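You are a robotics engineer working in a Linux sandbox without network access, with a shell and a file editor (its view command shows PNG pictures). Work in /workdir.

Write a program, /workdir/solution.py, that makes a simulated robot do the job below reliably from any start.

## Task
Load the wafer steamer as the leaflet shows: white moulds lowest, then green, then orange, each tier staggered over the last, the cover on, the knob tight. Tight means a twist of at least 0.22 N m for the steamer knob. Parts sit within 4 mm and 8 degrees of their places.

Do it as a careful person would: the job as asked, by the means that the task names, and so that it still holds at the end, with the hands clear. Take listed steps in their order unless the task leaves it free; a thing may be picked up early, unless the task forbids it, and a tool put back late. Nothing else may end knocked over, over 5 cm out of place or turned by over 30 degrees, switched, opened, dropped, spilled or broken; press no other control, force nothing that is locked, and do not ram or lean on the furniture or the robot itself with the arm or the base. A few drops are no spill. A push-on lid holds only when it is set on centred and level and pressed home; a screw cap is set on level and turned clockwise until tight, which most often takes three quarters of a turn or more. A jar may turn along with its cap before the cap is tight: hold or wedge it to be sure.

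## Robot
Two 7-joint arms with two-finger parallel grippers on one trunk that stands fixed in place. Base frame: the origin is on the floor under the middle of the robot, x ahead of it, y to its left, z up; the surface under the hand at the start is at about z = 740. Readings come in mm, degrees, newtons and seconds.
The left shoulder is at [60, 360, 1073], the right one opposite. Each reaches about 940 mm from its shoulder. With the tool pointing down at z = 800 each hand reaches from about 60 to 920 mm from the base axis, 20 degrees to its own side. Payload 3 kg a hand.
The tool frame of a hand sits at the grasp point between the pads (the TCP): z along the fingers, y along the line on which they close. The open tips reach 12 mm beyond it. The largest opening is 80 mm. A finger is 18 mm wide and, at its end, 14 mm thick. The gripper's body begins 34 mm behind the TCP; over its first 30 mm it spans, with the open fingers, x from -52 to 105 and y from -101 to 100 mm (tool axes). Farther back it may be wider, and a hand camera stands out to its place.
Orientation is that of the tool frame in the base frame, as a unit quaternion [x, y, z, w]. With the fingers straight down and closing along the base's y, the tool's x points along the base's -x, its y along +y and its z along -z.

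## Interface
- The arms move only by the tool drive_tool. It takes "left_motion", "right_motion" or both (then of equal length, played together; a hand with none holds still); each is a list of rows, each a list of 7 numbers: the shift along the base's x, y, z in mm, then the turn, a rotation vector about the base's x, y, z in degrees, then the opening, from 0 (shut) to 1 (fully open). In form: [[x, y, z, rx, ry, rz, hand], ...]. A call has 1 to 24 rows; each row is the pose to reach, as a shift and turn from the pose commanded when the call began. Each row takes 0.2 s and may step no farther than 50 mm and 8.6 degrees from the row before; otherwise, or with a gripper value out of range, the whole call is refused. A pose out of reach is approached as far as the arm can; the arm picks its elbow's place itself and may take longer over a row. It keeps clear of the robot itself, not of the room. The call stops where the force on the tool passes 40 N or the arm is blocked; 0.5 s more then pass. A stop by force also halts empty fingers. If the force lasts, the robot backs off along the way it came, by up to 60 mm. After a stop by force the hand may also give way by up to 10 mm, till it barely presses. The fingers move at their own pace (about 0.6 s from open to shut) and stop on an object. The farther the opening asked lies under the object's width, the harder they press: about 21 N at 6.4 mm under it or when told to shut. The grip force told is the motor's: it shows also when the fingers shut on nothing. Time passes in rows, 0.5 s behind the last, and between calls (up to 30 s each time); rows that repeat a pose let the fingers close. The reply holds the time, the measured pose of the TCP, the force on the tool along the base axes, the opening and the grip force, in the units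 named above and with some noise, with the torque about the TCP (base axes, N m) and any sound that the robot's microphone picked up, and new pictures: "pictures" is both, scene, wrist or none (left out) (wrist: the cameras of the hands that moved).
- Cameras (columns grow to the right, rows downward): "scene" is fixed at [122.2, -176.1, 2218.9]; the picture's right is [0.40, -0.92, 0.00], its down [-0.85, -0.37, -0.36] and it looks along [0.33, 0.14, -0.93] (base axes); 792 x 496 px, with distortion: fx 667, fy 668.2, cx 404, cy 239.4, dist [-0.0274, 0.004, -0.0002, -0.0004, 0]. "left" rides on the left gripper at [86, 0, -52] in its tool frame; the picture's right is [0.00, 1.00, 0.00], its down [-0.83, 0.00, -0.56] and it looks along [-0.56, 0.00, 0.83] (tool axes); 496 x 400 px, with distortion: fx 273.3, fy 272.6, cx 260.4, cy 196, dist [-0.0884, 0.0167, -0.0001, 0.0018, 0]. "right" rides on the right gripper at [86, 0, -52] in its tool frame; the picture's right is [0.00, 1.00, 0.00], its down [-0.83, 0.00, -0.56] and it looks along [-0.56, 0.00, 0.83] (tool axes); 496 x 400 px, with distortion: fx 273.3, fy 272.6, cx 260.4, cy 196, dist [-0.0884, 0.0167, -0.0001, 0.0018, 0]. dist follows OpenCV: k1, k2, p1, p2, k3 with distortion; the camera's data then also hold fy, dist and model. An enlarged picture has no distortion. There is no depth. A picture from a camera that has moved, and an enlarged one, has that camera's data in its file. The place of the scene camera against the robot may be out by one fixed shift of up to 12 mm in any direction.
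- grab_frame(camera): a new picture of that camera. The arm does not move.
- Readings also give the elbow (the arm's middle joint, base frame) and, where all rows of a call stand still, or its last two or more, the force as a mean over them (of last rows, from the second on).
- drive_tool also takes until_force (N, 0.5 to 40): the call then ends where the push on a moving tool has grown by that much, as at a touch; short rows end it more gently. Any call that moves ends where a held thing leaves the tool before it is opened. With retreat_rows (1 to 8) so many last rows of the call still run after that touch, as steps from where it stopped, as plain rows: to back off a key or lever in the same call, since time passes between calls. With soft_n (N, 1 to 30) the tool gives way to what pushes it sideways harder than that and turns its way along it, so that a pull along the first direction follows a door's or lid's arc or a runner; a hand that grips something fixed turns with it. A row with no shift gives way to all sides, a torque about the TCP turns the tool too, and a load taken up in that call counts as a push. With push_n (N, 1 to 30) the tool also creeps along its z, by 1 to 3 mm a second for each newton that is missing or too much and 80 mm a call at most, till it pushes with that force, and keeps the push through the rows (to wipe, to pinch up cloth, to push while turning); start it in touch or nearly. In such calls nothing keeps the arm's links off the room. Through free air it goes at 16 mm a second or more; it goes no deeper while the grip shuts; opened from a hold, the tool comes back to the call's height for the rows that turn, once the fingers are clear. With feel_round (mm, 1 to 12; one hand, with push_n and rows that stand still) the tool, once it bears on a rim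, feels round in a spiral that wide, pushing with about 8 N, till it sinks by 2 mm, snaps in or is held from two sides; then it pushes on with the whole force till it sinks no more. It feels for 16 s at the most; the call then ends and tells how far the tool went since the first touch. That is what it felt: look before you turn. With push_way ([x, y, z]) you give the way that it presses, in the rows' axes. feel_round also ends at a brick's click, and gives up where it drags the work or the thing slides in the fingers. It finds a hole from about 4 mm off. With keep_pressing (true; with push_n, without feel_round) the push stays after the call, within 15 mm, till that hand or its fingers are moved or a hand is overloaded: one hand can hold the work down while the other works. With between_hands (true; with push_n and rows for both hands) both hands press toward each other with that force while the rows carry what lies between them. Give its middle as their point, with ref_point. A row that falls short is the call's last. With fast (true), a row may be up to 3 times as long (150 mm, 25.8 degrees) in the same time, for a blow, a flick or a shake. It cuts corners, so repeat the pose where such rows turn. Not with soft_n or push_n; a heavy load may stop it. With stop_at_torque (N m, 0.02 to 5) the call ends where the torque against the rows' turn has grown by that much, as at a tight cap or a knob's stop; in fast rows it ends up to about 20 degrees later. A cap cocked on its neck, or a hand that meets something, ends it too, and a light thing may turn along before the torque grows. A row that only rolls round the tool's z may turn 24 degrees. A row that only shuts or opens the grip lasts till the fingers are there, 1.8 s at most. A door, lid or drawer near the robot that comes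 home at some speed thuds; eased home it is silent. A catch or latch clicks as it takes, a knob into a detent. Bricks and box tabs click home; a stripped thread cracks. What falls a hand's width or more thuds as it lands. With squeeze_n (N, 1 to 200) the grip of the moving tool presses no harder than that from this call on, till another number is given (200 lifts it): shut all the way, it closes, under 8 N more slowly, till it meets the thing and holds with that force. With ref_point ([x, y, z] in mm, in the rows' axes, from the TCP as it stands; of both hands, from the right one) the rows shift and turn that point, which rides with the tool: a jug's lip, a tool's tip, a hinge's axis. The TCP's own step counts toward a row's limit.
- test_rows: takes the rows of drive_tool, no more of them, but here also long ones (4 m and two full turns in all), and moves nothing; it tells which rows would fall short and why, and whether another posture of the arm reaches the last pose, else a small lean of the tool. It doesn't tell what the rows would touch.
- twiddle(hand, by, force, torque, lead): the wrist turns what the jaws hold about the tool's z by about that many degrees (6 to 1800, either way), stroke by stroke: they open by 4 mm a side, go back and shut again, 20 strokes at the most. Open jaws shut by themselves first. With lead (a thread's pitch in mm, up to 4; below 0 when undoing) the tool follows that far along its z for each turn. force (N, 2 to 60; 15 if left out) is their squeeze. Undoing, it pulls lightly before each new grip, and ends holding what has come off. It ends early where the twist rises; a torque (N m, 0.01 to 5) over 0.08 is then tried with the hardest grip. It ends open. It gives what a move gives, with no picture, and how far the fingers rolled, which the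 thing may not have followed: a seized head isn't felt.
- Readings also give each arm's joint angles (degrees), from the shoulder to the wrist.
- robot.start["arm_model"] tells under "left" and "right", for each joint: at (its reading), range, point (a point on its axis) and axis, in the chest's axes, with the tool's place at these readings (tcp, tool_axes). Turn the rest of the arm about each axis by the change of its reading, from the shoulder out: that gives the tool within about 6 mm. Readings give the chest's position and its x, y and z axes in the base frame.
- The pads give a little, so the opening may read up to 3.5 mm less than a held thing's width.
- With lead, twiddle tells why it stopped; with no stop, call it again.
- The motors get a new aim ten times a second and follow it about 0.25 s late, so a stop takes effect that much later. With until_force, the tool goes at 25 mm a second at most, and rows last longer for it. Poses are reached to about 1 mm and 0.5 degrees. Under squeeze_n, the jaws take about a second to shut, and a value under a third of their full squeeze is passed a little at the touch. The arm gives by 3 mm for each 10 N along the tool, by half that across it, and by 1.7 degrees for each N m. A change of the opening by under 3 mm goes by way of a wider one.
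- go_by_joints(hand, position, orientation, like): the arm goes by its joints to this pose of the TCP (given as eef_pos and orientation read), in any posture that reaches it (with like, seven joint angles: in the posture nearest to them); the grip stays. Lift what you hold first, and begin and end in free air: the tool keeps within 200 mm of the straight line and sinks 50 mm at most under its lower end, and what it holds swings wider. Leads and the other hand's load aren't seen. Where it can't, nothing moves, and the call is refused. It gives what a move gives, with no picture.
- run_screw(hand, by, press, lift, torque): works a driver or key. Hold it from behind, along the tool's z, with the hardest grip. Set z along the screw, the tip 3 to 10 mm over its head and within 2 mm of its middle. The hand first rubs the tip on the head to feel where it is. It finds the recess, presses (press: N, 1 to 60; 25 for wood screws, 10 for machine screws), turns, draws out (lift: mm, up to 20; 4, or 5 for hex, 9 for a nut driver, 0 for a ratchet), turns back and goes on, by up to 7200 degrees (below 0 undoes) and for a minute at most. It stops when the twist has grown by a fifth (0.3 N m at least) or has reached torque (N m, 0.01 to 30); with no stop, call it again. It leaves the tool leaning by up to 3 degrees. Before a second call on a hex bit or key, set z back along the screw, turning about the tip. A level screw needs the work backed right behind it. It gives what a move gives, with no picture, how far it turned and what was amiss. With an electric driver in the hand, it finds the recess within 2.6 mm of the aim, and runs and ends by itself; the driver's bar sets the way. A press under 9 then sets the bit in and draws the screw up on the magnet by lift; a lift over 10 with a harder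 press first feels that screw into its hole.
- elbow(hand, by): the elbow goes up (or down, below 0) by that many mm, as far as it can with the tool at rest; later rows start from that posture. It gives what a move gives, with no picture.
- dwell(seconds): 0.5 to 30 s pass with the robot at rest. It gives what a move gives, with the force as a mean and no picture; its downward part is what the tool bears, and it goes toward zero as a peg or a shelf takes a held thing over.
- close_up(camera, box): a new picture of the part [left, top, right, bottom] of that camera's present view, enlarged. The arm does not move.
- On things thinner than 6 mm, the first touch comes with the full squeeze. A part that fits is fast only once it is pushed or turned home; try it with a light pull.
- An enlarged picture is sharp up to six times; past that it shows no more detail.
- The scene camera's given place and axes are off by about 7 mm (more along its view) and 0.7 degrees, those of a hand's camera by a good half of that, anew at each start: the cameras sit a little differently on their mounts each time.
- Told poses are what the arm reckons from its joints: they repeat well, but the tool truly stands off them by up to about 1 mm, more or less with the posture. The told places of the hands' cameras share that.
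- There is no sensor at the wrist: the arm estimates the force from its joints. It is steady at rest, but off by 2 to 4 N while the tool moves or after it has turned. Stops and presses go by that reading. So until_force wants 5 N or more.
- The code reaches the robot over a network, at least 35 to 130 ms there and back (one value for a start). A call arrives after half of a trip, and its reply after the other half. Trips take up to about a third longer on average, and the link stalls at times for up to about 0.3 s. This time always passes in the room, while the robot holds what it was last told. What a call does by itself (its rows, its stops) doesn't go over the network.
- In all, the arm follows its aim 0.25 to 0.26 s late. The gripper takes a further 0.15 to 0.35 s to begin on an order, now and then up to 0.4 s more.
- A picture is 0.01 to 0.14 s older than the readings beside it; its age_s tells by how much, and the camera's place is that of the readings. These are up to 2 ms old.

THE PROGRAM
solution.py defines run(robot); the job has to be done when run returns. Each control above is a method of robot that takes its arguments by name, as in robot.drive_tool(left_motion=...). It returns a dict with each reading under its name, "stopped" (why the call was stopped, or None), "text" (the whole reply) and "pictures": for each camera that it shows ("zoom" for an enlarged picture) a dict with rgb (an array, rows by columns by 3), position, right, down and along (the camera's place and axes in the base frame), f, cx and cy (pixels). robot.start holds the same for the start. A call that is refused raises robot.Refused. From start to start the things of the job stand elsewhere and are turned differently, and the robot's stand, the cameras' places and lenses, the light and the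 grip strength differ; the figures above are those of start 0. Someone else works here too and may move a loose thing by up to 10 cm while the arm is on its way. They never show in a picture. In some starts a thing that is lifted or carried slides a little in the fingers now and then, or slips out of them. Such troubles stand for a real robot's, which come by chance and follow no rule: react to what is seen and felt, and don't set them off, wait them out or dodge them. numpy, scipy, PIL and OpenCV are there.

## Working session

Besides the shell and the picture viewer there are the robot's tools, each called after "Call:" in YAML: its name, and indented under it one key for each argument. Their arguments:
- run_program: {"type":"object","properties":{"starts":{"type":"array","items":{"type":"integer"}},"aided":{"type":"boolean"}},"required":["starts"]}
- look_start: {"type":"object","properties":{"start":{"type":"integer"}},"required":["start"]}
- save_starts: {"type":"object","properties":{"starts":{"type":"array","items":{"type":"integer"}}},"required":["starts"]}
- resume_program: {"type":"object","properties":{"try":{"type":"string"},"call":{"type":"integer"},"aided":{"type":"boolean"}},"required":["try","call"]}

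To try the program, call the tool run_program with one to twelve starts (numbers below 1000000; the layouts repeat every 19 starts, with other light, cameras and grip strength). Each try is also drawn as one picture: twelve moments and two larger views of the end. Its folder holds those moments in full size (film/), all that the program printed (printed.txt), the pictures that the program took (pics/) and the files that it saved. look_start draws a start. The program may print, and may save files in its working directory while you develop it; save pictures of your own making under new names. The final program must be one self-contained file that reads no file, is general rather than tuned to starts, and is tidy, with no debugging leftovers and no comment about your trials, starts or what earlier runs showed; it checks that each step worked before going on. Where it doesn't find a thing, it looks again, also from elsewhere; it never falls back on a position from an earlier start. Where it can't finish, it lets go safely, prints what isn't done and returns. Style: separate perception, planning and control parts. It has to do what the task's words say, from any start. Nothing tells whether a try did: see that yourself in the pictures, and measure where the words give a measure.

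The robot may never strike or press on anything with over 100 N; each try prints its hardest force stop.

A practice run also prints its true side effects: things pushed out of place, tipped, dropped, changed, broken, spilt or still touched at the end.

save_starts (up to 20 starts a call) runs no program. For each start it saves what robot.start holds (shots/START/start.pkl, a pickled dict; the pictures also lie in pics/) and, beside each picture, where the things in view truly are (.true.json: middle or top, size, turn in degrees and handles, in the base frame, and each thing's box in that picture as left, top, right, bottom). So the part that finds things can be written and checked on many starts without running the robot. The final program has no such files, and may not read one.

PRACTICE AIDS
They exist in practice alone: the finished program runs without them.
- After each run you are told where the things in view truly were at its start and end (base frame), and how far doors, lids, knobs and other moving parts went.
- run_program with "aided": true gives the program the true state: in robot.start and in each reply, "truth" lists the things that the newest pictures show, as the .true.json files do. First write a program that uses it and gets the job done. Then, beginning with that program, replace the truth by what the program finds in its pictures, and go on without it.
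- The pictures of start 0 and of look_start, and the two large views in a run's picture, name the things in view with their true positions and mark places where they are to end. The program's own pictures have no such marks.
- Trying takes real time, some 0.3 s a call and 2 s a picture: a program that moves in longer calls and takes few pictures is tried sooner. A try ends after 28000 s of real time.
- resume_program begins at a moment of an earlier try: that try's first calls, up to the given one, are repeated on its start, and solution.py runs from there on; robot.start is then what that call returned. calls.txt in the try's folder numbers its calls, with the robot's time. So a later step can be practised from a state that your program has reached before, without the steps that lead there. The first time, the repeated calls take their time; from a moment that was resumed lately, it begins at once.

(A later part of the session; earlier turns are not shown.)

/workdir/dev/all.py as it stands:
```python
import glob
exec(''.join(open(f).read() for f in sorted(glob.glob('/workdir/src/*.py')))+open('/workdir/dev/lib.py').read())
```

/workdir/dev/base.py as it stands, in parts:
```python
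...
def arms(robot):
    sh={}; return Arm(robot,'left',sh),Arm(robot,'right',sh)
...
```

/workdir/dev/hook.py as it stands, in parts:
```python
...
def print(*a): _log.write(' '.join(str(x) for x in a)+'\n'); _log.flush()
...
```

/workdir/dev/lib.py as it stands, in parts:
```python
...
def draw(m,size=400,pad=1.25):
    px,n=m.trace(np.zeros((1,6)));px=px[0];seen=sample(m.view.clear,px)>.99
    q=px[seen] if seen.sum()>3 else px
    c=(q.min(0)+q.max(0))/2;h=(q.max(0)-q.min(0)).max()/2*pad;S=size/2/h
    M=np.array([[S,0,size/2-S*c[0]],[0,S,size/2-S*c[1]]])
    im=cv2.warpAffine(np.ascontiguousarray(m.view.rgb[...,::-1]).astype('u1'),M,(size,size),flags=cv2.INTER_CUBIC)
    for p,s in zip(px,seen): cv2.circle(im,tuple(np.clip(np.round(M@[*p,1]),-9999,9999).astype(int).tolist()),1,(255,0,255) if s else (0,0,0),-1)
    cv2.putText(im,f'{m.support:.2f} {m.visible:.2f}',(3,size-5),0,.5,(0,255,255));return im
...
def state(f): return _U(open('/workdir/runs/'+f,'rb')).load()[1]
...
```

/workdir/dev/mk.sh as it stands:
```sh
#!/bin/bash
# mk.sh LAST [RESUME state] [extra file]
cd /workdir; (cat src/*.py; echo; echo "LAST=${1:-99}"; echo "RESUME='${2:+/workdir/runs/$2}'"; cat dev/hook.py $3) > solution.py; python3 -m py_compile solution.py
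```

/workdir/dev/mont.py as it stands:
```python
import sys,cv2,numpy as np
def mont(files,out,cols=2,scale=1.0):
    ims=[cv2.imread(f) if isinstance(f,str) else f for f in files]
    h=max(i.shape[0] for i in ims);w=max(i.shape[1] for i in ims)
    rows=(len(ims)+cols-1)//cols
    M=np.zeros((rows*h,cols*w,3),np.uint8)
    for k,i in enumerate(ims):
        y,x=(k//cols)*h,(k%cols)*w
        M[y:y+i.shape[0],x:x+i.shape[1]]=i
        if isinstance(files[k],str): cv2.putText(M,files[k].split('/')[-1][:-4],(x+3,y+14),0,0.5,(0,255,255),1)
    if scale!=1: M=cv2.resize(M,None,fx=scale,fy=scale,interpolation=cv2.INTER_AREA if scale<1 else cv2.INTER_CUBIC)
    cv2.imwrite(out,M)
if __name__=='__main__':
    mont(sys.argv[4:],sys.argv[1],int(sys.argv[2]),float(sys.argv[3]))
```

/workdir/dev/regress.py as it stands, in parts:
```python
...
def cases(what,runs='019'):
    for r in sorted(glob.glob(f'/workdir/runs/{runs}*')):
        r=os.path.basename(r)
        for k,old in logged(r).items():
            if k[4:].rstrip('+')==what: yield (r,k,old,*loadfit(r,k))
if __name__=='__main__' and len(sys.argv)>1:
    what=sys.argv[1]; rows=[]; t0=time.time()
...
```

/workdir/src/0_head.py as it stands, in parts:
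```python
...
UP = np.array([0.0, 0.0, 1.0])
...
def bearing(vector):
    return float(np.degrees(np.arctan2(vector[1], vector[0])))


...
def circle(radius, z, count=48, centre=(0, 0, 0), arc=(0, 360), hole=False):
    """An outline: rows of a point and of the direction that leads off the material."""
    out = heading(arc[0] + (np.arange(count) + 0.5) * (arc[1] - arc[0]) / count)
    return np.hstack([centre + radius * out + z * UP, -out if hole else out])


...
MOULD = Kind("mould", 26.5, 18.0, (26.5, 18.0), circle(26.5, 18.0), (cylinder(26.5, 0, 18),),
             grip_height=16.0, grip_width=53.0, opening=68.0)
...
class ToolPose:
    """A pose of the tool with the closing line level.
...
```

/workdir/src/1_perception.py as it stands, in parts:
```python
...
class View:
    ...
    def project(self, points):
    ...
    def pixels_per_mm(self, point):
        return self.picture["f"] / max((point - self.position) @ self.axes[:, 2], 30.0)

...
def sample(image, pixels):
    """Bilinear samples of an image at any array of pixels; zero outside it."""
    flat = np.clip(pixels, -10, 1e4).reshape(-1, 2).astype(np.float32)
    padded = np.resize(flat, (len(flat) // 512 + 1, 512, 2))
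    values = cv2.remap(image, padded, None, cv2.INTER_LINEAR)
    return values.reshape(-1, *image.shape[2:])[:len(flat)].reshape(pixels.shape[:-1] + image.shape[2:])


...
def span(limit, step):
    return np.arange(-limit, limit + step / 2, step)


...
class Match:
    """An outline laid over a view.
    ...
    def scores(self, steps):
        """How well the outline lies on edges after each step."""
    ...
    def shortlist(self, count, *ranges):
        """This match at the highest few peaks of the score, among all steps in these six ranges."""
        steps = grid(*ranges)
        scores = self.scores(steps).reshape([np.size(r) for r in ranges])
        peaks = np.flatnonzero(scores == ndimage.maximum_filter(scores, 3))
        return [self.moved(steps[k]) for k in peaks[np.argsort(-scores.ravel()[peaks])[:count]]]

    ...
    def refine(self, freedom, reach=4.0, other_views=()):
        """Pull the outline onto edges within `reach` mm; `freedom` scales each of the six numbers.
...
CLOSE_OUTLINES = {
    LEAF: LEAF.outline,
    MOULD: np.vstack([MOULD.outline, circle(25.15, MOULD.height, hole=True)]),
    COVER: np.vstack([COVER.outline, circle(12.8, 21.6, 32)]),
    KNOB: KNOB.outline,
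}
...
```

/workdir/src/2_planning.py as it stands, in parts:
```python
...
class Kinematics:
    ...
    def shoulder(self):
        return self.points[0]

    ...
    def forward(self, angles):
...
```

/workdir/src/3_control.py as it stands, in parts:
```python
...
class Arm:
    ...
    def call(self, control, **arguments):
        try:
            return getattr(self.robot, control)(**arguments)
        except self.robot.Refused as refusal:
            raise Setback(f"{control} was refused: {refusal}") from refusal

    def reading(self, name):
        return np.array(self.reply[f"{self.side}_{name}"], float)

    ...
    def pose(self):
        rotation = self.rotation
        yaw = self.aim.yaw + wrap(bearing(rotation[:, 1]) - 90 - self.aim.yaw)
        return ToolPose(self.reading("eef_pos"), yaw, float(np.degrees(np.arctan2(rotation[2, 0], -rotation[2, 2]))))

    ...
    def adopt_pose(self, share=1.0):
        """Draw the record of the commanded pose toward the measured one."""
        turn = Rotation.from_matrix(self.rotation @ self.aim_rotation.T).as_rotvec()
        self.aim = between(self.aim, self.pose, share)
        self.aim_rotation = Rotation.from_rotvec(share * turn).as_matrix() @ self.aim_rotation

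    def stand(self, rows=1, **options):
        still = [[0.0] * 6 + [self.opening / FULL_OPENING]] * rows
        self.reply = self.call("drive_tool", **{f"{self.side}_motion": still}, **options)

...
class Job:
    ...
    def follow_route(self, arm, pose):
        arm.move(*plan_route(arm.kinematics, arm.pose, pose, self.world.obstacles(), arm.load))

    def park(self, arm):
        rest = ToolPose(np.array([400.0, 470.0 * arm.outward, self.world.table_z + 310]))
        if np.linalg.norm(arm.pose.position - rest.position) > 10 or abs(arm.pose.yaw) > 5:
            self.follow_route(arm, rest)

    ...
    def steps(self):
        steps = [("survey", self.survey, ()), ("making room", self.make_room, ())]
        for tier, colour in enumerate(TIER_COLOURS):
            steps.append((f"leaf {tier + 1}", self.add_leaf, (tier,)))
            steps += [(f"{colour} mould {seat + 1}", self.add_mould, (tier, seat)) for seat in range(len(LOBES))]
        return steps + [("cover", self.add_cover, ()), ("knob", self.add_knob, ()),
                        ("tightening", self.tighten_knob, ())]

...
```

```bash
cd /workdir && grep -B17 -m1 "not seen in its place" runs/023_start2/log.txt | cut -c1-200; echo; grep -B17 -m1 "not seen in its place" runs/023_start6/log.txt | grep -v "^  #" | cut -c1-200; echo;  grep -A40 "STEP 14" runs/023_start2/log.txt | cut -c1-130
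```

```text
  #101 picture 35 close_up
  FIT 35 fit_close [447.47 104.75 786.21] yaw 0.1 lean [0.02 0.19] sup 0.68 vis 1.00
  HOLD mould [ -1.54   1.03 -18.89] tilt 9.9 (tool 10.1, yaw 120) roll -0.1
  #102 223.7 r [579.0,194.6,879.4] F[2.5,2.6,-0.4] Tz-0.15 w51.4/37.7 q[32,53,25,71,-34,61,-85]  
  #103 picture 36 drive_tool
  FIT 36 fit_level [603.59 149.38 757.61] yaw -0.3 lean [0. 0.] sup 0.83 vis 0.89
  #104 225.5 r [579.0,194.4,879.6] F[2.2,2.6,-0.2] Tz-0.18 w51.4/37.9 q[32,53,25,71,-34,61,-85]  
  #105 picture 37 close_up
  FIT 37 fit_close [580.43 192.15 862.32] yaw 29.9 lean [ 0.52 -0.68] sup 0.78 vis 1.00
  HOLD mould [ -2.37   1.33 -17.27] tilt 10.5 (tool 9.8, yaw 150) roll -0.1
  #106 226.7 r [577.2,195.6,874.1] F[0.1,1.7,0.3] Tz-0.18 w51.4/37.7 q[33,53,24,71,-34,61,-84]  
  #107 232.1 r [579.0,194.8,781.4] F[1.4,-2.9,5.8] Tz0.1 w51.2/38.1 q[34,62,22,68,-36,54,-83] {'until_force': 8.0} 
  #108 234.2 r [579.1,194.9,781.8] F[0.0,1.7,-1.6] Tz0.1 w68.2/0.1 q[34,62,22,68,-36,54,-83]  
  #109 236.6 r [576.4,195.3,914.6] F[1.6,-0.7,-0.5] Tz-0.02 w68.2/0.1 q[33,50,25,71,-33,64,-86]  
  #110 237.4 r [576.3,195.4,914.5] F[1.2,-0.6,-0.2] Tz-0.03 w68.2/0.0 q[33,50,25,71,-33,64,-86]  
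  #111 picture 38 close_up
  FIT 38 fit_standing [583.05 189.88 760.76] yaw 0.0 lean [-0.02  0.05] sup 0.54 vis 1.00
white mould 2: the mould is not seen in its place

  FIT 33 fit_close [ 627.92 -301.45  786.06] yaw 0.0 lean [-0.05 -0.04] sup 0.86 vis 1.00
  HOLD mould [ -1.73   1.4  -19.64] tilt 10.2 (tool 10.1, yaw 30) roll -0.1
  FIT 34 fit_level [600.42  41.28 758.15] yaw -19.0 lean [0. 0.] sup 0.74 vis 0.76
  FIT 35 fit_close [591.71  88.99 860.68] yaw 40.3 lean [ 0.04 -0.07] sup 0.88 vis 1.00
  HOLD mould [ -1.33   0.99 -19.52] tilt 10.3 (tool 10.2, yaw 70) roll -0.1
  FIT 36 fit_standing [589.53  86.11 761.58] yaw -0.0 lean [ 0.01 -0.08] sup 0.61 vis 1.00
white mould 2: the mould is not seen in its place

STEP 14 cover after call 386 real 1198 cpu 176
  #387 803.1 l [583.0,136.7,912.1] F[2.3,-1.6,-1.8] Tz-0.09 w80.0/0.1 q[51,15,-23,131,-73,32,-57]  
  #388 picture 116 drive_tool
  FIT 116 fit_level [604.98 149.23 821.18] yaw 120.1 lean [0. 0.] sup 1.00 vis 0.11
  FIT 116 fit_level [607.08 149.48 821.18] yaw 120.0 lean [0. 0.] sup 0.35 vis 0.95
  FIT 116 fit_level [607.11 149.49 821.18] yaw 119.9 lean [0. 0.] sup 0.36 vis 0.95
cover: the steamer is not seen
  #389 809.5 l [582.9,137.6,949.6] F[3.5,1.3,-3.7] Tz-0.28 w80.0/0.0 q[51,10,-23,131,-70,35,-62]  
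  #390 picture 117 drive_tool
  #391 812.2 l [583.2,137.2,912.1] F[1.3,0.2,-1.7] Tz-0.27 w80.0/0.0 q[50,15,-23,131,-74,33,-57]  
  #392 picture 118 drive_tool
  FIT 118 fit_level [605.11 149.51 821.18] yaw 120.0 lean [0. 0.] sup 1.00 vis 0.10
  FIT 118 fit_level [607.04 149.81 821.18] yaw 120.0 lean [0. 0.] sup 0.35 vis 0.95
  FIT 118 fit_level [605.04 149.66 821.18] yaw 120.0 lean [0. 0.] sup 0.53 vis 0.93
  #393 817.3 l [583.0,137.2,912.3] F[1.1,-0.3,-1.5] Tz-0.29 w80.0/0.0 q[50,15,-23,131,-74,33,-57]  
  #394 818.8 l [583.0,137.2,912.3] F[0.8,0.0,-1.4] Tz-0.32 w80.0/0.1 q[50,15,-23,131,-74,33,-57]  
  #395 picture 119 drive_tool
  FIT 119 fit_level [605.   149.57 821.18] yaw 120.0 lean [0. 0.] sup 1.00 vis 0.11
  FIT 119 fit_level [607.01 149.86 821.18] yaw 119.9 lean [0. 0.] sup 0.36 vis 0.95
  FIT 119 fit_level [607.01 149.88 821.18] yaw 119.9 lean [0. 0.] sup 0.38 vis 0.95
cover: the steamer is not seen
  #396 824.6 l [582.5,136.9,948.6] F[2.1,0.3,-2.3] Tz-0.32 w80.0/0.0 q[50,10,-22,131,-70,35,-62]  
  #397 picture 120 drive_tool
  #398 827.4 l [582.4,136.6,911.8] F[1.5,0.6,-0.9] Tz-0.26 w80.0/0.0 q[50,15,-22,131,-74,33,-57]  
  #399 picture 121 drive_tool
  FIT 121 fit_level [605.01 149.32 821.18] yaw 120.0 lean [0. 0.] sup 1.00 vis 0.13
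  FIT 121 fit_level [607.12 149.52 821.18] yaw 120.1 lean [0. 0.] sup 0.36 vis 0.95
  FIT 121 fit_level [578.91 155.44 821.18] yaw 150.7 lean [0. 0.] sup 0.48 vis 0.75
  #400 833.7 l [582.3,136.5,911.8] F[0.2,1.7,-0.7] Tz-0.34 w80.0/0.1 q[50,15,-22,131,-74,33,-57]  
  #401 picture 122 drive_tool
  FIT 122 fit_level [605.07 149.42 821.18] yaw 120.0 lean [0. 0.] sup 1.00 vis 0.13
  FIT 122 fit_level [607.1  149.55 821.18] yaw 120.1 lean [0. 0.] sup 0.34 vis 0.95
  FIT 122 fit_level [607.1  149.55 821.18] yaw 120.1 lean [0. 0.] sup 0.36 vis 0.95
cover: the steamer is not seen
  #402 839.8 l [582.5,136.8,948.9] F[2.3,-0.6,-2.4] Tz-0.32 w80.0/0.0 q[50,10,-21,131,-70,36,-62]  
  #403 picture 123 drive_tool
  #404 842.5 l [582.7,137.0,912.5] F[1.8,1.0,-0.8] Tz-0.15 w80.0/0.1 q[52,15,-24,131,-73,32,-57]  
  #405 picture 124 drive_tool
  FIT 124 fit_level [604.99 149.7  821.18] yaw 120.0 lean [0. 0.] sup 1.00 vis 0.08
  FIT 124 fit_level [607.18 149.93 821.18] yaw 120.0 lean [0. 0.] sup 0.35 vis 0.95
  FIT 124 fit_level [578.69 155.58 821.18] yaw 150.8 lean [0. 0.] sup 0.50 vis 0.76
```

```bash
cd /workdir/runs && python3 ../dev/mont.py /tmp/m.png 3 1 023_start2/fits/{035_close,037_close,038_standing,116_level+}.jpg 023_start6/fits/{036_standing,034_level}.jpg; grep -oE "^  #[0-9]+ [0-9.]+ r \[[^]]*\]|q\[[^]]*\]|^STEP.*call|yaw -?[0-9]+\)" 023_start7/log.txt | awk '/#/{p=$0;r=1;next} /^q/{if(r)print p,$0; r=0;next} {print}' | awk '{k=$5; if(k!=l||k=="")print; l=k}' | awk '/#/{n++; if(n%3)next} {print}' | tail -52
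```

```text
  #137 277.5 r [459.3,220.1,769.1] q[51,51,12,93,-81,48,-54]
yaw 176)
yaw 176)
yaw 150)
  #142 286.5 r [656.2,108.9,913.6] q[38,45,10,80,-61,60,-70]
  #145 295.3 r [656.2,108.7,914.4] q[38,45,11,81,-62,60,-69]
STEP 7 green mould 1 after call
yaw 0)
yaw 0)
yaw 0)
STEP 8 green mould 2 after call
  #168 344.3 r [798.3,-312.7,827.6] q[-6,52,14,77,-14,53,-170]
yaw 180)
  #173 352.4 r [800.3,-311.5,803.6] q[-5,55,12,75,-13,51,-170]
yaw 180)
yaw 180)
  #181 366.8 r [615.0,132.7,811.0] q[30,55,17,76,-18,52,-129]
STEP 9 green mould 3 after call
  #186 377.1 r [528.2,53.3,829.3] q[49,36,-10,103,13,50,20]
  #190 383.2 r [518.6,43.7,760.6] q[50,42,-10,105,23,41,33]
yaw -10)
yaw -10)
yaw -50)
  #199 393.4 r [659.2,56.2,906.9] q[46,45,-18,78,26,63,70]
STEP 10 leaf 3 after call
  #205 407.8 r [399.0,-470.6,1049.9] q[21,-41,-37,153,-26,64,3]
yaw 21)
yaw 21)
yaw 30)
STEP 11 orange mould 1 after call
yaw -180)
yaw -180)
yaw -130)
STEP 12 orange mould 2 after call
  #248 492.2 r [580.1,-305.2,792.4] q[129,-50,-122,120,-55,56,-148]
yaw 190)
  #251 497.9 r [580.4,-305.9,805.8] q[127,-49,-120,121,-54,57,-149]
yaw 190)
  #256 505.8 r [611.8,24.5,949.9] q[164,-76,-92,82,-68,95,-124]
  #260 514.7 r [560.2,-119.6,829.9] q[137,-79,-100,113,-75,82,-123]
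  #264 522.1 r [559.3,-119.1,759.5] q[141,-83,-106,110,-82,80,-142]
yaw 210)
yaw 210)
  #270 530.5 r [599.9,23.7,922.6] q[164,-79,-92,85,-73,96,-141]
  #273 537.8 r [559.1,-119.2,759.8] q[140,-84,-105,110,-83,81,-142]
  #278 545.8 r [559.1,-119.7,792.0] q[139,-82,-102,112,-80,83,-142]
yaw 210)
  #281 551.3 r [559.7,-119.5,804.8] q[139,-82,-101,112,-80,84,-141]
yaw 210)
  #286 557.6 r [601.3,21.6,940.6] q[164,-77,-92,84,-70,97,-142]
  #289 564.8 r [559.9,-119.2,759.7] q[141,-83,-106,111,-83,80,-141]
  #293 575.7 r [433.7,-397.5,950.0] q[66,-62,-74,154,-64,70,-4]
```

View /tmp/m.png

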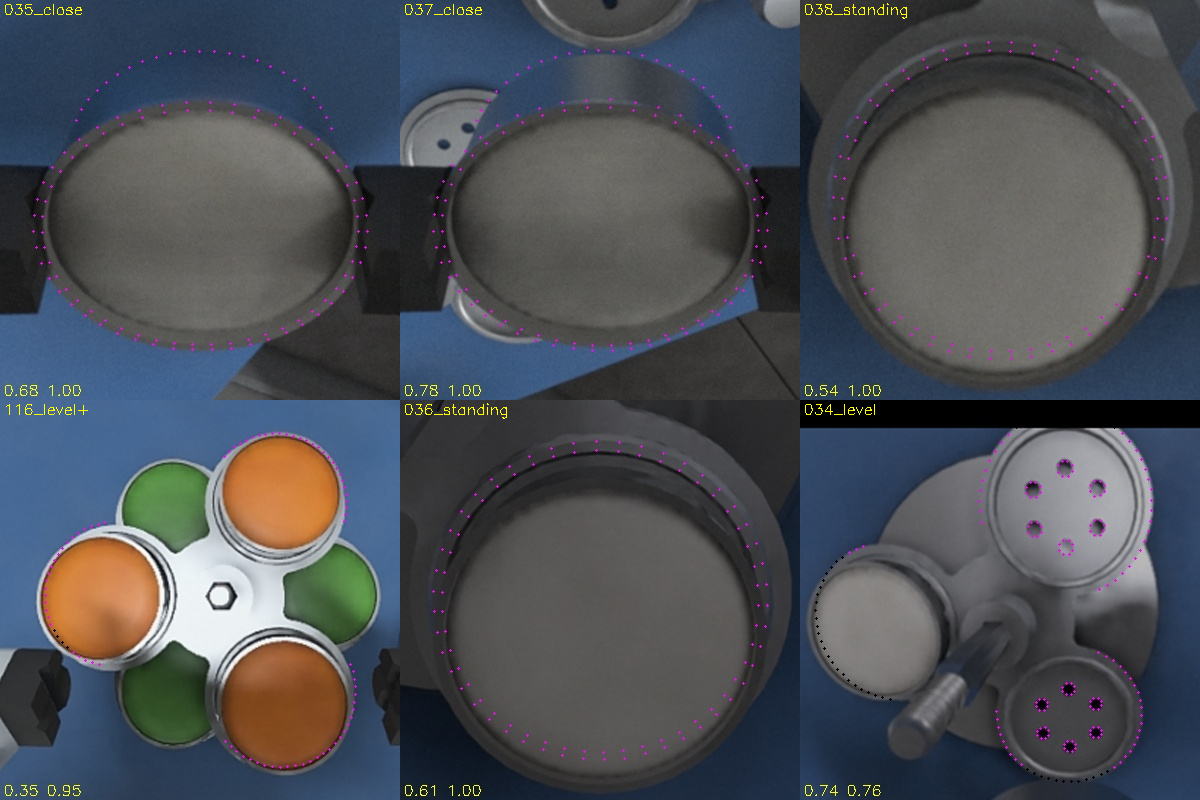

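```bash
cd /workdir && cat > dev/posture.py <<'EOF'
exec(open('/workdir/dev/all.py').read())
import re
def swivel(k,q):
    p=k.forward(np.array(q,float))[0]; s,e,w=p[:,1],p[:,3],p[:,5]
    a=(w-s)/np.linalg.norm(w-s,axis=1,keepdims=True); side=np.cross(UP,a); side/=np.linalg.norm(side,axis=1,keepdims=True); up=np.cross(a,side)
    return np.degrees(np.arctan2(((e-s)*side).sum(1)*np.sign(k.shoulder[1]),((e-s)*up).sum(1))),e
for r in sorted(sum((glob.glob(f'/workdir/runs/{p}*') for p in sys.argv[1:]),[])):
    job=state(os.path.basename(r)+'/state1.pkl')
    for a in job.arms:
        qs=[];steps=[]
        for l in open(r+'/log.txt'):
            if l.startswith('STEP'): steps.append(len(qs))
            m=re.match(r'  #\d+ \S+ (\w) .* q(\[.*?\])',l)
            if m and m[1]==a.side[0]: qs.append(eval(m[2]))
        s,e=swivel(a.kinematics,qs); qs=np.array(qs)
        print(r[-10:],a.side[0],'swivel',round(s.min()),round(s.max()),'at steps',s[np.minimum(steps,len(s)-1)].round().astype(int).tolist(),'q3',qs[:,2].min(),qs[:,2].max(),'q4',qs[:,3].min(),qs[:,3].max(),'q5',qs[:,4].min(),qs[:,4].max())
print(a.kinematics.axes,a.kinematics.low,a.kinematics.high,job.arms[0].kinematics.axes)
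EOF
python3 dev/posture.py 019 023
```

```text
019_start1 l swivel -6 31 at steps [10, -1, 17, 14, -3, 19, 10, 4, 23, -6, 26, -6, -6, -6, -6, -6, -6] q3 -15 44 q4 67 154 q5 -68 42
019_start1 r swivel -7 78 at steps [5, 20, 35, 44, 44, 53, 41, 41, 41, 41, 62, 74, 75, 63, 53, 47, 17] q3 -24 131 q4 78 155 q5 -102 36
019_start2 l swivel -22 24 at steps [8, -5, -14, -9, 24, -15, -15, -15, 8] q3 -33 16 q4 72 154 q5 -74 32
019_start2 r swivel -3 25 at steps [9, 12, 12, 12, 12, 6, 8, 7, 7] q3 -14 40 q4 58 154 q5 -72 50
019_start3 l swivel -14 41 at steps [5, 1, -2, 4, 7, 9, 3, 2, 15, -13, 24, 19, 39, 31, 20, 21, 24] q3 -13 51 q4 54 154 q5 -82 64
019_start3 r swivel -9 32 at steps [9, 10, 10, 10, 10, 3, -9, 25, 25, 25, -1, -1, -1, -1, -1, -1, -1] q3 -13 36 q4 46 156 q5 -66 34
019_start4 l swivel -18 17 at steps [10, -7, -6, -3, -6, -1, -10, -16, 2, -1, 13, -5, -5, -5, -5, -5, -5] q3 -32 22 q4 68 157 q5 -75 46
019_start4 r swivel -16 17 at steps [8, 7, 7, 7, 7, 7, 7, 7, 7, 7, 3, 4, 3, 2, -13, -10, -5] q3 -24 22 q4 59 154 q5 -63 52
019_start5 l swivel -18 22 at steps [9, -6, -4, -3, 22, -2, -7, -9, -3, 19, -6, 0, 21, 8, 8, 8, 8] q3 -30 36 q4 59 160 q5 -73 42
019_start5 r swivel -6 23 at steps [7, 2, 2, 2, 2, 4, 3, 3, 3, 3, 8, -2, -2, -2, 6, 7, 4] q3 -28 40 q4 49 157 q5 -76 33
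019_start6 l swivel -26 32 at steps [8, -6, -14, -6, -7, 32, -21, -21, -2, 11, 1, 11, 4, 4, 22, 22, 22] q3 -42 14 q4 52 158 q5 -63 51
019_start6 r swivel -6 37 at steps [7, 1, 1, 1, 1, 1, -5, 3, 3, 3, -3, 6, 4, -2, 16, 14, 4] q3 -24 46 q4 66 159 q5 -81 37
023_start2 l swivel -101 26 at steps [8, -5, -12, -9, 24, 26, -14, -23, 1, -13, -16, 26, -10, -10, -6, 2, 13] q3 -39 76 q4 63 154 q5 -82 84
023_start2 r swivel -17 22 at steps [9, 12, 12, 12, 12, 3, -3, 16, 16, 16, 16, 16, 21, 12, -17, -17, -17] q3 -14 38 q4 65 159 q5 -65 36
023_start6 l swivel -14 24 at steps [8, -6, -6, -8, 24] q3 -33 11 q4 86 158 q5 -63 38
023_start6 r swivel -4 12 at steps [7, 2, 2, 2, 2] q3 -11 18 q4 67 156 q5 -64 37
023_start7 l swivel -25 26 at steps [7, -10, -13, -9, -5, 26, -11, -11, 25, -14, -14, 2, 4] q3 -35 20 q4 67 158 q5 -72 45
023_start7 r swivel -14 89 at steps [7, -1, -1, -1, -1, -1, 8, 6, 8, -6, 28, 37, 37] q3 -126 33 q4 72 157 q5 -83 36
023_start8 l swivel -26 38 at steps [12, -1, 16, 16, 16, 16, 16, -1, 17, 17, 17, 27, -13, -26, -26, -26, -26] q3 -18 60 q4 67 156 q5 -84 40
023_start8 r swivel -36 34 at steps [3, 14, 12, 33, 7, 3, 3, -2, 1, 18, 17, -17, -17, -10, -36, -22, -10] q3 -58 37 q4 40 154 q5 -85 51
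[[ 0.    0.    1.  ]
 [ 0.16  0.99  0.  ]
 [-0.44  0.07  0.9 ]
 [ 0.16  0.99  0.  ]
 [ 0.88 -0.14 -0.45]
 [ 0.16  0.99 -0.  ]
 [-0.   -0.   -1.  ]] [-152.  -87. -152.   42. -115.   14. -197.] [152.  87. 152. 162. 115. 167. 107.] [[ 0.    0.   -1.  ]
 [ 0.43  0.9   0.  ]
 [-0.28  0.13 -0.95]
 [ 0.49  0.87 -0.02]
 [-0.78  0.45  0.44]
 [ 0.5   0.87  0.  ]
 [-0.   -0.    1.  ]]
```

```bash
cd /workdir && grep -E "^  #(20[0-9]|24[3-8]) [0-9.]+ r" runs/023_start7/log.txt | cut -c1-125; echo; grep -E "^  #[0-9]+ [0-9.]+ r|^STEP" runs/019_start1/log.txt | awk '/STEP/{print $1,$2;next}{split($4,a,/[\[,\]]/); d=(a[2]-x)^2+(a[3]-y)^2; x=a[2];y=a[3]; if(d>900)print $1,$4,$8}' | sed -n 10,62p | paste - -; grep -h "twiddle\|'by'" runs/023_start{2,8}/log.txt | cut -c1-330
```

```text
  #200 398.6 r [659.6,56.0,813.1] F[-1.0,1.9,0.6] Tz0.01 w51.1/39.2 q[45,54,-17,77,29,55,67] {'until_force': 8.0} 
  #201 399.8 r [659.5,55.8,811.7] F[-0.2,2.3,-0.9] Tz-0.11 w68.0/0.0 q[45,54,-17,77,29,55,67]  
  #202 402.0 r [659.0,56.0,914.6] F[-1.7,1.8,-3.1] Tz-0.26 w68.0/0.0 q[46,44,-19,78,26,63,70]  
  #203 402.8 r [659.1,56.0,914.7] F[-1.2,2.2,-2.4] Tz-0.28 w68.0/0.0 q[46,44,-19,78,26,63,70]  
  #205 407.8 r [399.0,-470.6,1049.9] F[-1.3,3.4,-1.3] Tz-0.34 w68.0/0.0 q[21,-41,-37,153,-26,64,3]  
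  #245 488.2 r [557.9,-323.8,830.6] F[-7.1,0.6,-0.9] Tz-0.34 w80.0/0.0 q[120,-43,-117,128,-48,52,-132]  
  #246 489.6 r [578.7,-305.3,830.4] F[-6.7,3.2,0.1] Tz-0.28 w80.0/0.1 q[125,-47,-117,122,-52,59,-150]  
  #248 492.2 r [580.1,-305.2,792.4] F[-7.1,3.4,-0.8] Tz-0.17 w68.0/0.0 q[129,-50,-122,120,-55,56,-148]  

#18 [570.5,-208.1,929.9] q[-4,10,21,130,-5,41,-130]	#20 [399.8,-470.1,1050.5] q[-29,-34,10,154,7,59,-24]
STEP 1	#40 [582.6,-33.8,912.6] q[18,41,32,90,-53,91,-34]
#45 [730.2,-95.1,827.6] q[-15,61,46,81,-30,55,-80]	#53 [540.0,-300.2,803.0] q[-54,45,59,126,-47,56,-142]
STEP 2	#57 [411.2,-456.7,1016.3] q[-146,43,131,155,-36,61,-1]
STEP 3	STEP 4
#101 [748.4,-454.0,829.9] q[-45,60,53,87,-62,66,-54]	#109 [569.0,-15.0,881.0] q[-17,52,64,102,-56,72,-12]
STEP 5	#119 [399.5,-470.6,1050.0] q[-137,57,126,150,-44,77,19]
STEP 6	STEP 7
STEP 8	STEP 9
#209 [617.3,-573.4,829.8] q[-72,52,56,106,-45,61,46]	#217 [603.9,-111.8,913.0] q[-37,48,68,110,-40,61,88]
STEP 10	#227 [399.5,-470.1,1048.9] q[-131,64,123,150,-49,82,24]
STEP 11	#248 [639.3,-429.6,830.4] q[-72,78,79,107,-72,79,-110]
#256 [568.9,-15.4,945.0] q[-34,74,88,106,-66,80,-60]	STEP 12
#266 [537.4,-540.6,830.7] q[-94,77,81,122,-76,83,-136]	#274 [555.7,-100.7,944.6] q[-41,75,92,110,-68,95,-140]
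STEP 13	#284 [470.3,-345.4,830.1] q[-80,64,81,140,-76,78,13]
#285 [444.4,-420.8,830.3] q[-93,63,80,139,-63,77,45]	#293 [637.4,-70.9,945.6] q[-26,68,78,83,-48,91,62]
STEP 14	#303 [565.0,-48.1,913.3] q[-26,55,78,122,-102,86,-54]
#308 [695.2,-254.2,832.6] q[-49,76,76,100,-78,73,-142]	#315 [584.8,-61.1,922.6] q[-37,68,84,110,-72,77,-120]
STEP 15	#327 [540.1,-300.6,826.2] q[-72,64,76,134,-79,63,-125]
#335 [585.9,-61.3,914.9] q[-36,63,80,110,-66,73,-112]	STEP 16
#367 [399.8,-470.5,1050.1] q[7,-36,-24,154,-15,61,-6]	
  #458 963.2 l [605.2,150.2,891.0] F[0.3,-1.2,0.3] Tz0.22 w52.2/0.1 q[-11,24,33,120,-20,41,-136] {'hand': 'left', 'by': 360.0, 'torque': 0.2, 'lead': 1.25} ['fingers rolled: 360.0', 'strokes: 3']
  #465 1037.1 l [605.4,150.4,887.6] F[-0.6,-1.4,0.4] Tz0.18 w51.8/0.1 q[-24,29,46,119,-31,44,-199] {'hand': 'left', 'by': 1080.0, 'torque': 0.2, 'lead': 1.25} ['fingers rolled: 970.0', 'strokes: 6']
  #469 1114.1 l [605.7,150.1,885.7] F[-1.0,-1.0,-0.8] Tz0.17 w51.8/0.1 q[-5,24,27,119,-17,41,-97] {'hand': 'left', 'by': 965.451406677661, 'torque': 0.2, 'lead': 1.25} ['fingers rolled: 826.0', 'strokes: 7', 'stopped: the twist at the wrist rose to the torque asked for']
  #308 612.1 r [651.3,-52.5,892.2] F[1.3,0.1,1.0] Tz0.01 w51.8/0.0 q[44,34,-19,100,14,49,59] {'hand': 'right', 'by': 360.0, 'torque': 0.2, 'lead': 1.25} ['fingers rolled: 360.0', 'strokes: 3']
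  #315 685.9 r [651.3,-52.2,889.9] F[4.9,2.2,0.2] Tz-0.27 w52.0/0.0 q[46,35,-22,99,16,49,119] {'hand': 'right', 'by': 1080.0, 'torque': 0.2, 'lead': 1.25} ['fingers rolled: 960.0', 'strokes: 6']
  #319 763.7 r [651.2,-52.3,886.6] F[-2.2,0.7,1.7] Tz0.06 w52.2/0.1 q[27,33,1,100,-1,48,29] {'hand': 'right', 'by': 1058.5609772338648, 'torque': 0.2, 'lead': 1.25} ['fingers rolled: 852.0', 'strokes: 7', 'stopped: the twist at the wrist rose to the torque asked for']
```

```bash
cd /workdir && cat > /tmp/x.py <<'EOF'
def extra(job,robot):
    def sw(a):
        k=a.kinematics; p=k.forward(a.reading('joint angles')[None])[0][0]; s,e,w=p[1],p[3],p[5]
        d=(w-s)/np.linalg.norm(w-s); side=np.cross(UP,d); side/=np.linalg.norm(side); up=np.cross(d,side)
        return round(float(np.degrees(np.arctan2((e-s)@side*a.outward,(e-s)@up))))
    def go(a,x,y,z,yaw=0.,tilt=0.):
        job.follow_route(a,ToolPose(np.array([x,y,z],float),yaw,tilt)); print('   at',x,y,z,yaw,tilt,'swivel',sw(a),a.reading('elbow'))
    def up(a):
        a.reply=a.call('elbow',hand=a.side,by=300); print('   ELBOW swivel',sw(a),a.reading('elbow'),a.pose.position-a.aim.position)
    job.park(job.arms[0]); a=job.arms[1]
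    try:
        for px in (400,540):
            go(a,659,56,950,-50); go(a,px,-470,1040); go(a,578,-305,950,190,-10); go(a,620,0,950,170,-10); go(a,450,-350,950,100,44); go(a,px,-470,1040)
            go(a,640,-420,950,150); up(a); a.stand(); go(a,px,-470,1040)
            a.reply=a.call('go_by_joints',hand='right',position=a.aim.position.tolist(),orientation=Rotation.from_matrix(a.aim.rotation).as_quat().tolist(),like=a.kinematics.home.tolist())
            print('   JOINTS swivel',sw(a),a.pose.position-a.aim.position); a.adopt_pose()
        for k in range(3):
            go(a,659,56,950,-50); go(a,450,-250,950,190); go(a,620,0,950,170,44); go(a,750,-450,950,0); up(a)
    except Setback as e: print(e)
EOF
dev/mk.sh 0 "" /tmp/x.py
```

```text
(no output)
```

Call:
run_program:
  starts: [7]
  aided: true

```text
start 7: the program ran to its end; ended at 150 s after 46 calls; force stops 0; side effects: none; picture: runs/024_start7/film.png
truly, at the start (base frame, mm): steamer foot middle [658.0, 108.0, 810.0], turned 1.0 degrees; steamer leaf middle [458.0, 314.0, 756.0], turned -90.0 degrees; white sago mould middle [449.0, 167.0, 749.0], turned -63.0 degrees; white sago mould middle [522.0, -407.0, 749.0], turned 54.0 degrees; white sago mould middle [464.0, -252.0, 749.0], turned -96.0 degrees; steamer leaf middle [671.0, 296.0, 756.0], turned -45.0 degrees; green sago mould middle [800.0, -312.0, 749.0], turned -6.0 degrees; green sago mould middle [517.0, 44.0, 749.0], turned 32.0 degrees; green sago mould middle [545.0, -113.0, 749.0], turned 81.0 degrees; steamer leaf middle [576.0, 549.0, 756.0], turned -68.0 degrees; orange sago mould middle [449.0, -51.0, 749.0], turned -174.0 degrees; orange sago mould middle [437.0, -389.0, 749.0], turned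 -9.0 degrees; orange sago mould middle [579.0, -306.0, 749.0], turned -106.0 degrees; drip cover middle [717.0, -73.0, 751.0], turned -92.0 degrees; steamer knob middle [445.0, 71.0, 750.0], turned 99.0 degrees; leaflet middle [944.0, -5.0, 873.0], turned -89.0 degrees
truly, at the end (base frame, mm): steamer foot middle [658.0, 108.0, 810.0], turned 1.0 degrees; steamer leaf middle [458.0, 314.0, 756.0], turned -90.0 degrees; white sago mould middle [449.0, 167.0, 749.0], turned -63.0 degrees; white sago mould middle [522.0, -407.0, 749.0], turned 54.0 degrees; white sago mould middle [464.0, -252.0, 749.0], turned -96.0 degrees; steamer leaf middle [671.0, 296.0, 756.0], turned -45.0 degrees; green sago mould middle [800.0, -312.0, 749.0], turned -6.0 degrees; green sago mould middle [517.0, 44.0, 749.0], turned 32.0 degrees; green sago mould middle [545.0, -113.0, 749.0], turned 81.0 degrees; orange sago mould middle [449.0, -51.0, 749.0], turned -174.0 degrees; orange sago mould middle [437.0, -389.0, 749.0], turned -9.0 degrees; orange sago mould middle [579.0, -306.0, 749.0], turned -106.0 degrees; drip cover middle [717.0, -73.0, 751.0], turned -92.0 degrees; steamer knob middle [445.0, 71.0, 750.0], turned 99.0 degrees
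```

```bash
cd /workdir && awk '/^  #/{q=$8; x=""; if($0 ~ /hand/){i=index($0,"} "); x=substr($0,i+2,150)}; t=$2; next} {print $0,q,t,x}' runs/024_start7/log.txt | tr -s ' '
```

```text
END after call 0 real 0 
 at 659 56 950 -50 0.0 swivel 5 [ 285.9 -222.9 1265.1] q[29,40,8,79,-6,62,87] 6.4 
 at 400 -470 1040 0.0 0.0 swivel 9 [ -48. -372.1 1380.9] q[-4,-33,-14,155,-8,58,-11] 10.6 
 at 578 -305 950 190 -10 swivel -4 [ 190.9 -326. 1369.9] q[28,10,-22,124,4,57,-187] 17.5 
 at 620 0 950 170 -10 swivel -8 [ 246.9 -213.9 1297. ] q[43,32,-15,90,16,67,-148] 20.2 
 at 450 -350 950 100 44 swivel 6 [ 98. -384.2 1397. ] q[50,-11,-32,152,-58,63,-41] 23.7 
 at 400 -470 1040 0.0 0.0 swivel 29 [ -65.1 -468. 1355.1] q[22,-41,-39,153,-27,63,4] 27.7 
 at 640 -420 950 150 0.0 swivel 34 [ 206.1 -528. 1311.9] q[111,-36,-110,116,-41,58,-129] 32.9 
 ELBOW swivel 14 [ 211.1 -442.9 1350.1] [ 0. -0.04 0.1 ] q[132,-20,-136,118,-18,49,-143] 34.3 ['right hand out of reach, approached as far as the arm can: row 1']
 at 400 -470 1040 0.0 0.0 swivel -28 [ 18.1 -204. 1356.8] q[123,40,-143,154,26,63,-39] 40.1 
 JOINTS swivel 6 [-0.12 0.17 0.24] q[-9,-33,-9,155,-6,58,-13] 45.3 
 at 659 56 950 -50 0.0 swivel 8 [ 291.1 -231.2 1264. ] q[25,40,13,79,-9,62,89] 49.5 
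 at 540 -470 1040 0.0 0.0 swivel 0 [ 101.2 -369. 1397. ] q[-13,-7,0,132,0,55,-13] 53.5 
 at 578 -305 950 190 -10 swivel 2 [ 193. -354.9 1371. ] q[-5,10,12,124,-3,57,-182] 60.4 
 at 620 0 950 170 -10 swivel 10 [ 281. -270.1 1296. ] q[16,33,19,90,-4,66,-136] 63.0 
 at 450 -350 950 100 44 swivel -1 [ 85. -344.9 1398.1] q[10,-10,7,153,-53,58,-45] 66.5 
 at 540 -470 1040 0.0 0.0 swivel 1 [ 98.9 -375.2 1397.2] q[-5,-7,-8,132,-1,55,-12] 70.5 
 at 640 -420 950 150 0.0 swivel 1 [ 215.9 -380. 1358.9] q[-9,14,3,119,-2,46,-155] 75.7 
 ELBOW swivel 1 [ 215.9 -380. 1358.9] [0.14 0.15 0.09] q[-9,14,3,119,-2,46,-155] 76.6 ['right hand out of reach, approached as far as the arm can: row 1']
 at 540 -470 1040 0.0 0.0 swivel 1 [ 100.1 -374. 1397. ] q[-6,-7,-7,132,-1,56,-12] 82.6 
 JOINTS swivel 1 [ 0.17 -0.24 0.12] q[-6,-7,-7,132,-1,56,-12] 83.4 
 at 659 56 950 -50 0.0 swivel 4 [ 283.7 -218.9 1263.9] q[30,40,6,79,-5,62,88] 87.5 
 at 450 -250 950 190 0.0 swivel -4 [ 61.8 -338. 1399.1] q[1,-14,16,153,6,40,-179] 95.7 
 at 620 0 950 170 44 swivel 9 [ 239. -280. 1334.1] q[15,23,23,114,-80,37,-71] 98.3 
 at 750 -450 950 0 0.0 swivel 2 [ 297.1 -400.1 1293.9] q[-11,33,4,90,-2,57,-6] 104.7 
 ELBOW swivel 2 [ 297.1 -400.1 1293.9] [0.1 0.17 0. ] q[-11,33,4,90,-3,57,-6] 105.7 ['right hand out of reach, approached as far as the arm can: row 1']
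 at 659 56 950 -50 0.0 swivel 4 [ 284. -218.9 1264.9] q[30,39,6,79,-5,62,87] 109.3 
 at 450 -250 950 190 0.0 swivel -4 [ 63. -338. 1399.] q[1,-14,16,153,6,40,-179] 117.5 
 at 620 0 950 170 44 swivel 9 [ 238.9 -280.1 1333.9] q[15,23,23,114,-81,38,-71] 120.1 
 at 750 -450 950 0 0.0 swivel 2 [ 297.1 -399.1 1294.9] q[-11,33,4,90,-3,57,-6] 126.6 
 ELBOW swivel 2 [ 297.1 -399.1 1294.9] [-0.01 0.35 -0.37] q[-11,33,4,90,-3,57,-6] 127.5 ['right hand out of reach, approached as far as the arm can: row 1']
 at 659 56 950 -50 0.0 swivel 4 [ 283.9 -220.1 1265. ] q[30,39,6,79,-5,62,87] 131.1 
 at 450 -250 950 190 0.0 swivel -5 [ 60.8 -333.9 1399.1] q[-2,-14,19,153,7,40,-180] 139.6 
 at 620 0 950 170 44 swivel 9 [ 241. -280.9 1333. ] q[14,23,24,114,-81,38,-71] 142.2 
 at 750 -450 950 0 0.0 swivel 3 [ 297.2 -401.1 1294. ] q[-12,33,5,90,-4,58,-5] 148.6 
 ELBOW swivel 3 [ 297.2 -401.1 1294. ] [-0.16 0.29 0.28] q[-12,33,5,90,-4,58,-6] 149.5 ['right hand out of reach, approached as far as the arm can: row 1']
```

```bash
cd /workdir && cat > /tmp/p4.py <<'EOF'
exec(open('/workdir/dev/regress.py').read().replace("__main__","x"))
zs=np.arange(14,18.6,.25); S=[]; rs=np.arange(23.5,27.5,.2); R=[]
for r,k,old,v,a in list(cases('close','023'))+list(cases('close','019')):
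    if a[0] is not MOULD or old[3]<.88: continue
    b=bearing(old[0]-v.position)
    S.append([Match(v,circle(25.05,z,24,arc=b+np.array([-50,50])),old[0],np.eye(3),False).scores(np.zeros((1,6)))[0] for z in zs])
print(len(S)); print(dict(zip(zs.tolist(),np.mean(S,0).round(2).tolist())))
# placed moulds: radial profile of ring edges about the seat
P=[];zz=np.arange(0,8.1,1);rr=np.arange(23,34,.5)
for r,k,old,v,a in list(cases('standing','023')):
    if a[0] is not MOULD or a[1][2]<750 or old[3]<.7: continue
    b=bearing(old[0]-v.position)
    P.append([[Match(v,circle(x,z,24,arc=b+np.array([110,250])),old[0],np.eye(3),False).scores(np.zeros((1,6)))[0] for x in rr] for z in zz])
print(len(P));print(rr);print((np.mean(P,0)*100).round().astype(int))
EOF
python3 /tmp/p4.py; for s in 2 6 7 8; do grep -B2 -E "^STEP|in its place" runs/023_start$s/log.txt | grep fit_standing | awk '{printf "%s:%s ",$2,$(NF-2)}'; echo; done
```

```text
102
{14.0: 0.1, 14.25: 0.11, 14.5: 0.13, 14.75: 0.16, 15.0: 0.19, 15.25: 0.18, 15.5: 0.16, 15.75: 0.27, 16.0: 0.37, 16.25: 0.31, 16.5: 0.15, 16.75: 0.07, 17.0: 0.07, 17.25: 0.11, 17.5: 0.27, 17.75: 0.53, 18.0: 0.58, 18.25: 0.46, 18.5: 0.32}
23
[23.  23.5 24.  24.5 25.  25.5 26.  26.5 27.  27.5 28.  28.5 29.  29.5 30.  30.5 31.  31.5 32.  32.5 33.  33.5]
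[[15 15 16 23 23 25 37 36 28 22 23 27 30 26 21 11  8  8  7 10 17 23]
 [16 14 15 17 27 21 37 40 30 21 22 25 29 29 22 14  8  8  7  9 15 21]
 [18 15 14 14 24 21 27 42 37 21 19 27 27 31 26 17  9  8  8  9 13 18]
 [19 16 14 14 17 24 24 38 40 30 16 24 31 26 30 20 11  8  8  9 13 16]
 [19 18 15 15 14 22 22 32 40 36 18 21 28 30 27 23 14  9  8  9 12 15]
 [20 19 16 15 13 19 21 26 39 35 26 20 24 31 27 25 17 12  8  9 12 14]
 [22 20 18 15 14 16 20 24 35 35 30 21 24 28 27 26 20 13 11 10 12 13]
 [24 21 19 16 15 13 19 21 30 34 30 25 24 26 28 24 22 16 12 12 12 12]
 [25 24 20 18 15 13 18 20 26 33 30 26 25 26 27 24 22 17 14 12 13 12]]
28:0.87 33:0.92 38:0.54 54:0.45 71:0.87 76:0.97 81:0.97 86:0.83 92:0.93 97:0.89 102:0.90 115:0.97 130:0.79 
26:0.81 31:0.72 36:0.61 
26:0.76 31:0.81 36:0.85 41:0.84 51:0.85 56:0.83 61:0.94 66:0.92 72:0.92 77:0.98 
26:0.86 31:0.70 36:0.58 41:0.78 47:0.81 52:0.93 57:0.89 62:0.94 68:0.91 73:0.96 78:0.98 83:0.99 89:0.77 
```

```bash
cd /workdir && cat > /tmp/p5.py <<'EOF'
exec(open('/workdir/dev/regress.py').read().replace("__main__","x"))
ims=[]
for r,k,old,v,a in list(cases('standing','023')):
    if a[0] is not MOULD or a[1][2]<750 or old[3]>.75: continue
    b=bearing(a[1]-v.position)
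    print(r,k,'faint',round(float(v.faintest_edge),2),'noise',round(float(np.median(np.hypot(*v.gradients)[...,:3])),2),'px/mm',round(v.pixels_per_mm(a[1]),1),'bright',sample(v.rgb,v.project(a[1]+18*UP)[None]))
    for name,o in (('base',CLOSE_OUTLINES[MOULD]),('fill',np.vstack([CLOSE_OUTLINES[MOULD],circle(25.05,16,24,arc=b+np.array([-60,60]),hole=True)]))):
        m=Match(v,o,a[1],a[2],False)
        ms=[s.refine([2,2,.3,.3,.3,0],.6) for s in m.shortlist(8,span(4.2,.3),span(4.2,.3),0,0,0,0)]
        print('  ',name,[(np.round(x.position-a[1],1)[:2].tolist(),round(float(x.support),2),round(float(x.scores(np.zeros((1,6)))[0]),2)) for x in ms[:5]])
    g=np.clip((v.rgb-np.percentile(v.rgb,2))/(np.percentile(v.rgb,85)-np.percentile(v.rgb,2)),0,1)**.7*255
    v2=copy.copy(v); v2.rgb=g; ims.append(draw(Match(v2,CLOSE_OUTLINES[MOULD][::3],a[1],a[2]),400,1.4))
mont(ims[:6],'/tmp/m.png',3)
EOF
python3 /tmp/p5.py
```

```text
023_start2 038_standing faint 1.5 noise 0.73 px/mm 4.4 bright [[107.66 105.59 102.59]]
   base [([4.2, -2.9], 0.54, 0.3), ([2.8, -2.6], 0.38, 0.28), ([2.9, -1.6], 0.41, 0.28), ([-2.1, -0.2], 0.32, 0.26), ([1.9, -2.9], 0.36, 0.27)]
   fill [([1.0, 1.2], 0.46, 0.29), ([-0.5, -1.7], 0.38, 0.28), ([0.3, -1.7], 0.38, 0.28), ([-1.3, -1.2], 0.39, 0.27), ([0.6, 1.4], 0.45, 0.27)]
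023_start2 054_standing faint 1.5 noise 0.73 px/mm 4.4 bright [[104.55 103.65  98.55]]
   base [([3.6, 1.0], 0.42, 0.34), ([1.1, -0.7], 0.45, 0.31), ([3.2, 0.5], 0.34, 0.29), ([1.6, -1.5], 0.34, 0.3), ([3.4, 1.4], 0.36, 0.33)]
   fill [([1.1, -0.7], 0.46, 0.33), ([1.1, 1.7], 0.36, 0.33), ([1.6, 0.9], 0.28, 0.32), ([-0.9, 1.7], 0.42, 0.32), ([0.0, 0.5], 0.5, 0.31)]
023_start6 031_standing faint 1.5 noise 0.86 px/mm 4.4 bright [[113.48 111.91 110.07]]
   base [([1.1, 1.2], 0.42, 0.31), ([0.0, 0.1], 0.72, 0.31), ([-3.5, -1.1], 0.41, 0.3), ([-3.7, 0.6], 0.43, 0.29), ([-0.4, 1.9], 0.44, 0.28)]
   fill [([2.4, 1.0], 0.31, 0.29), ([0.0, 0.1], 0.72, 0.3), ([2.5, 0.1], 0.33, 0.29), ([2.2, -1.0], 0.38, 0.28), ([-1.1, 1.8], 0.41, 0.29)]
023_start6 036_standing faint 0.88 noise 0.35 px/mm 4.4 bright [[91.88 88.88 87.88]]
   base [([-1.3, -1.9], 0.52, 0.28), ([-1.4, -4.3], 0.61, 0.28), ([0.1, -2.3], 0.47, 0.28), ([2.5, 2.0], 0.34, 0.26), ([3.0, 1.2], 0.31, 0.26)]
   fill [([-1.1, 1.5], 0.47, 0.26), ([-1.0, 1.5], 0.47, 0.26), ([3.0, 1.1], 0.34, 0.25), ([-1.3, -1.9], 0.43, 0.26), ([-0.1, -0.5], 0.44, 0.25)]
023_start8 031_standing faint 1.5 noise 0.66 px/mm 4.4 bright [[110.6  105.62  94.17]]
   base [([-3.1, -0.8], 0.49, 0.31), ([-2.7, -2.1], 0.41, 0.28), ([-4.1, -2.0], 0.52, 0.3), ([-2.2, -2.5], 0.42, 0.28), ([0.6, -0.1], 0.7, 0.29)]
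   fill [([0.6, -0.1], 0.64, 0.28), ([-3.1, -0.8], 0.41, 0.29), ([-1.2, 1.0], 0.47, 0.28), ([-2.7, -2.0], 0.33, 0.26), ([2.7, 1.4], 0.33, 0.27)]
023_start8 036_standing faint 1.5 noise 0.69 px/mm 4.4 bright [[115.26 110.21  97.83]]
   base [([-1.6, -3.2], 0.58, 0.39), ([-1.7, -1.6], 0.43, 0.35), ([-0.8, -1.1], 0.45, 0.35), ([0.3, -2.3], 0.46, 0.34), ([-1.9, -1.1], 0.45, 0.33)]
   fill [([-0.7, -1.1], 0.41, 0.34), ([0.4, -2.3], 0.38, 0.32), ([-1.8, -1.6], 0.4, 0.33), ([-1.6, -3.2], 0.46, 0.34), ([-1.1, -0.1], 0.44, 0.31)]
```

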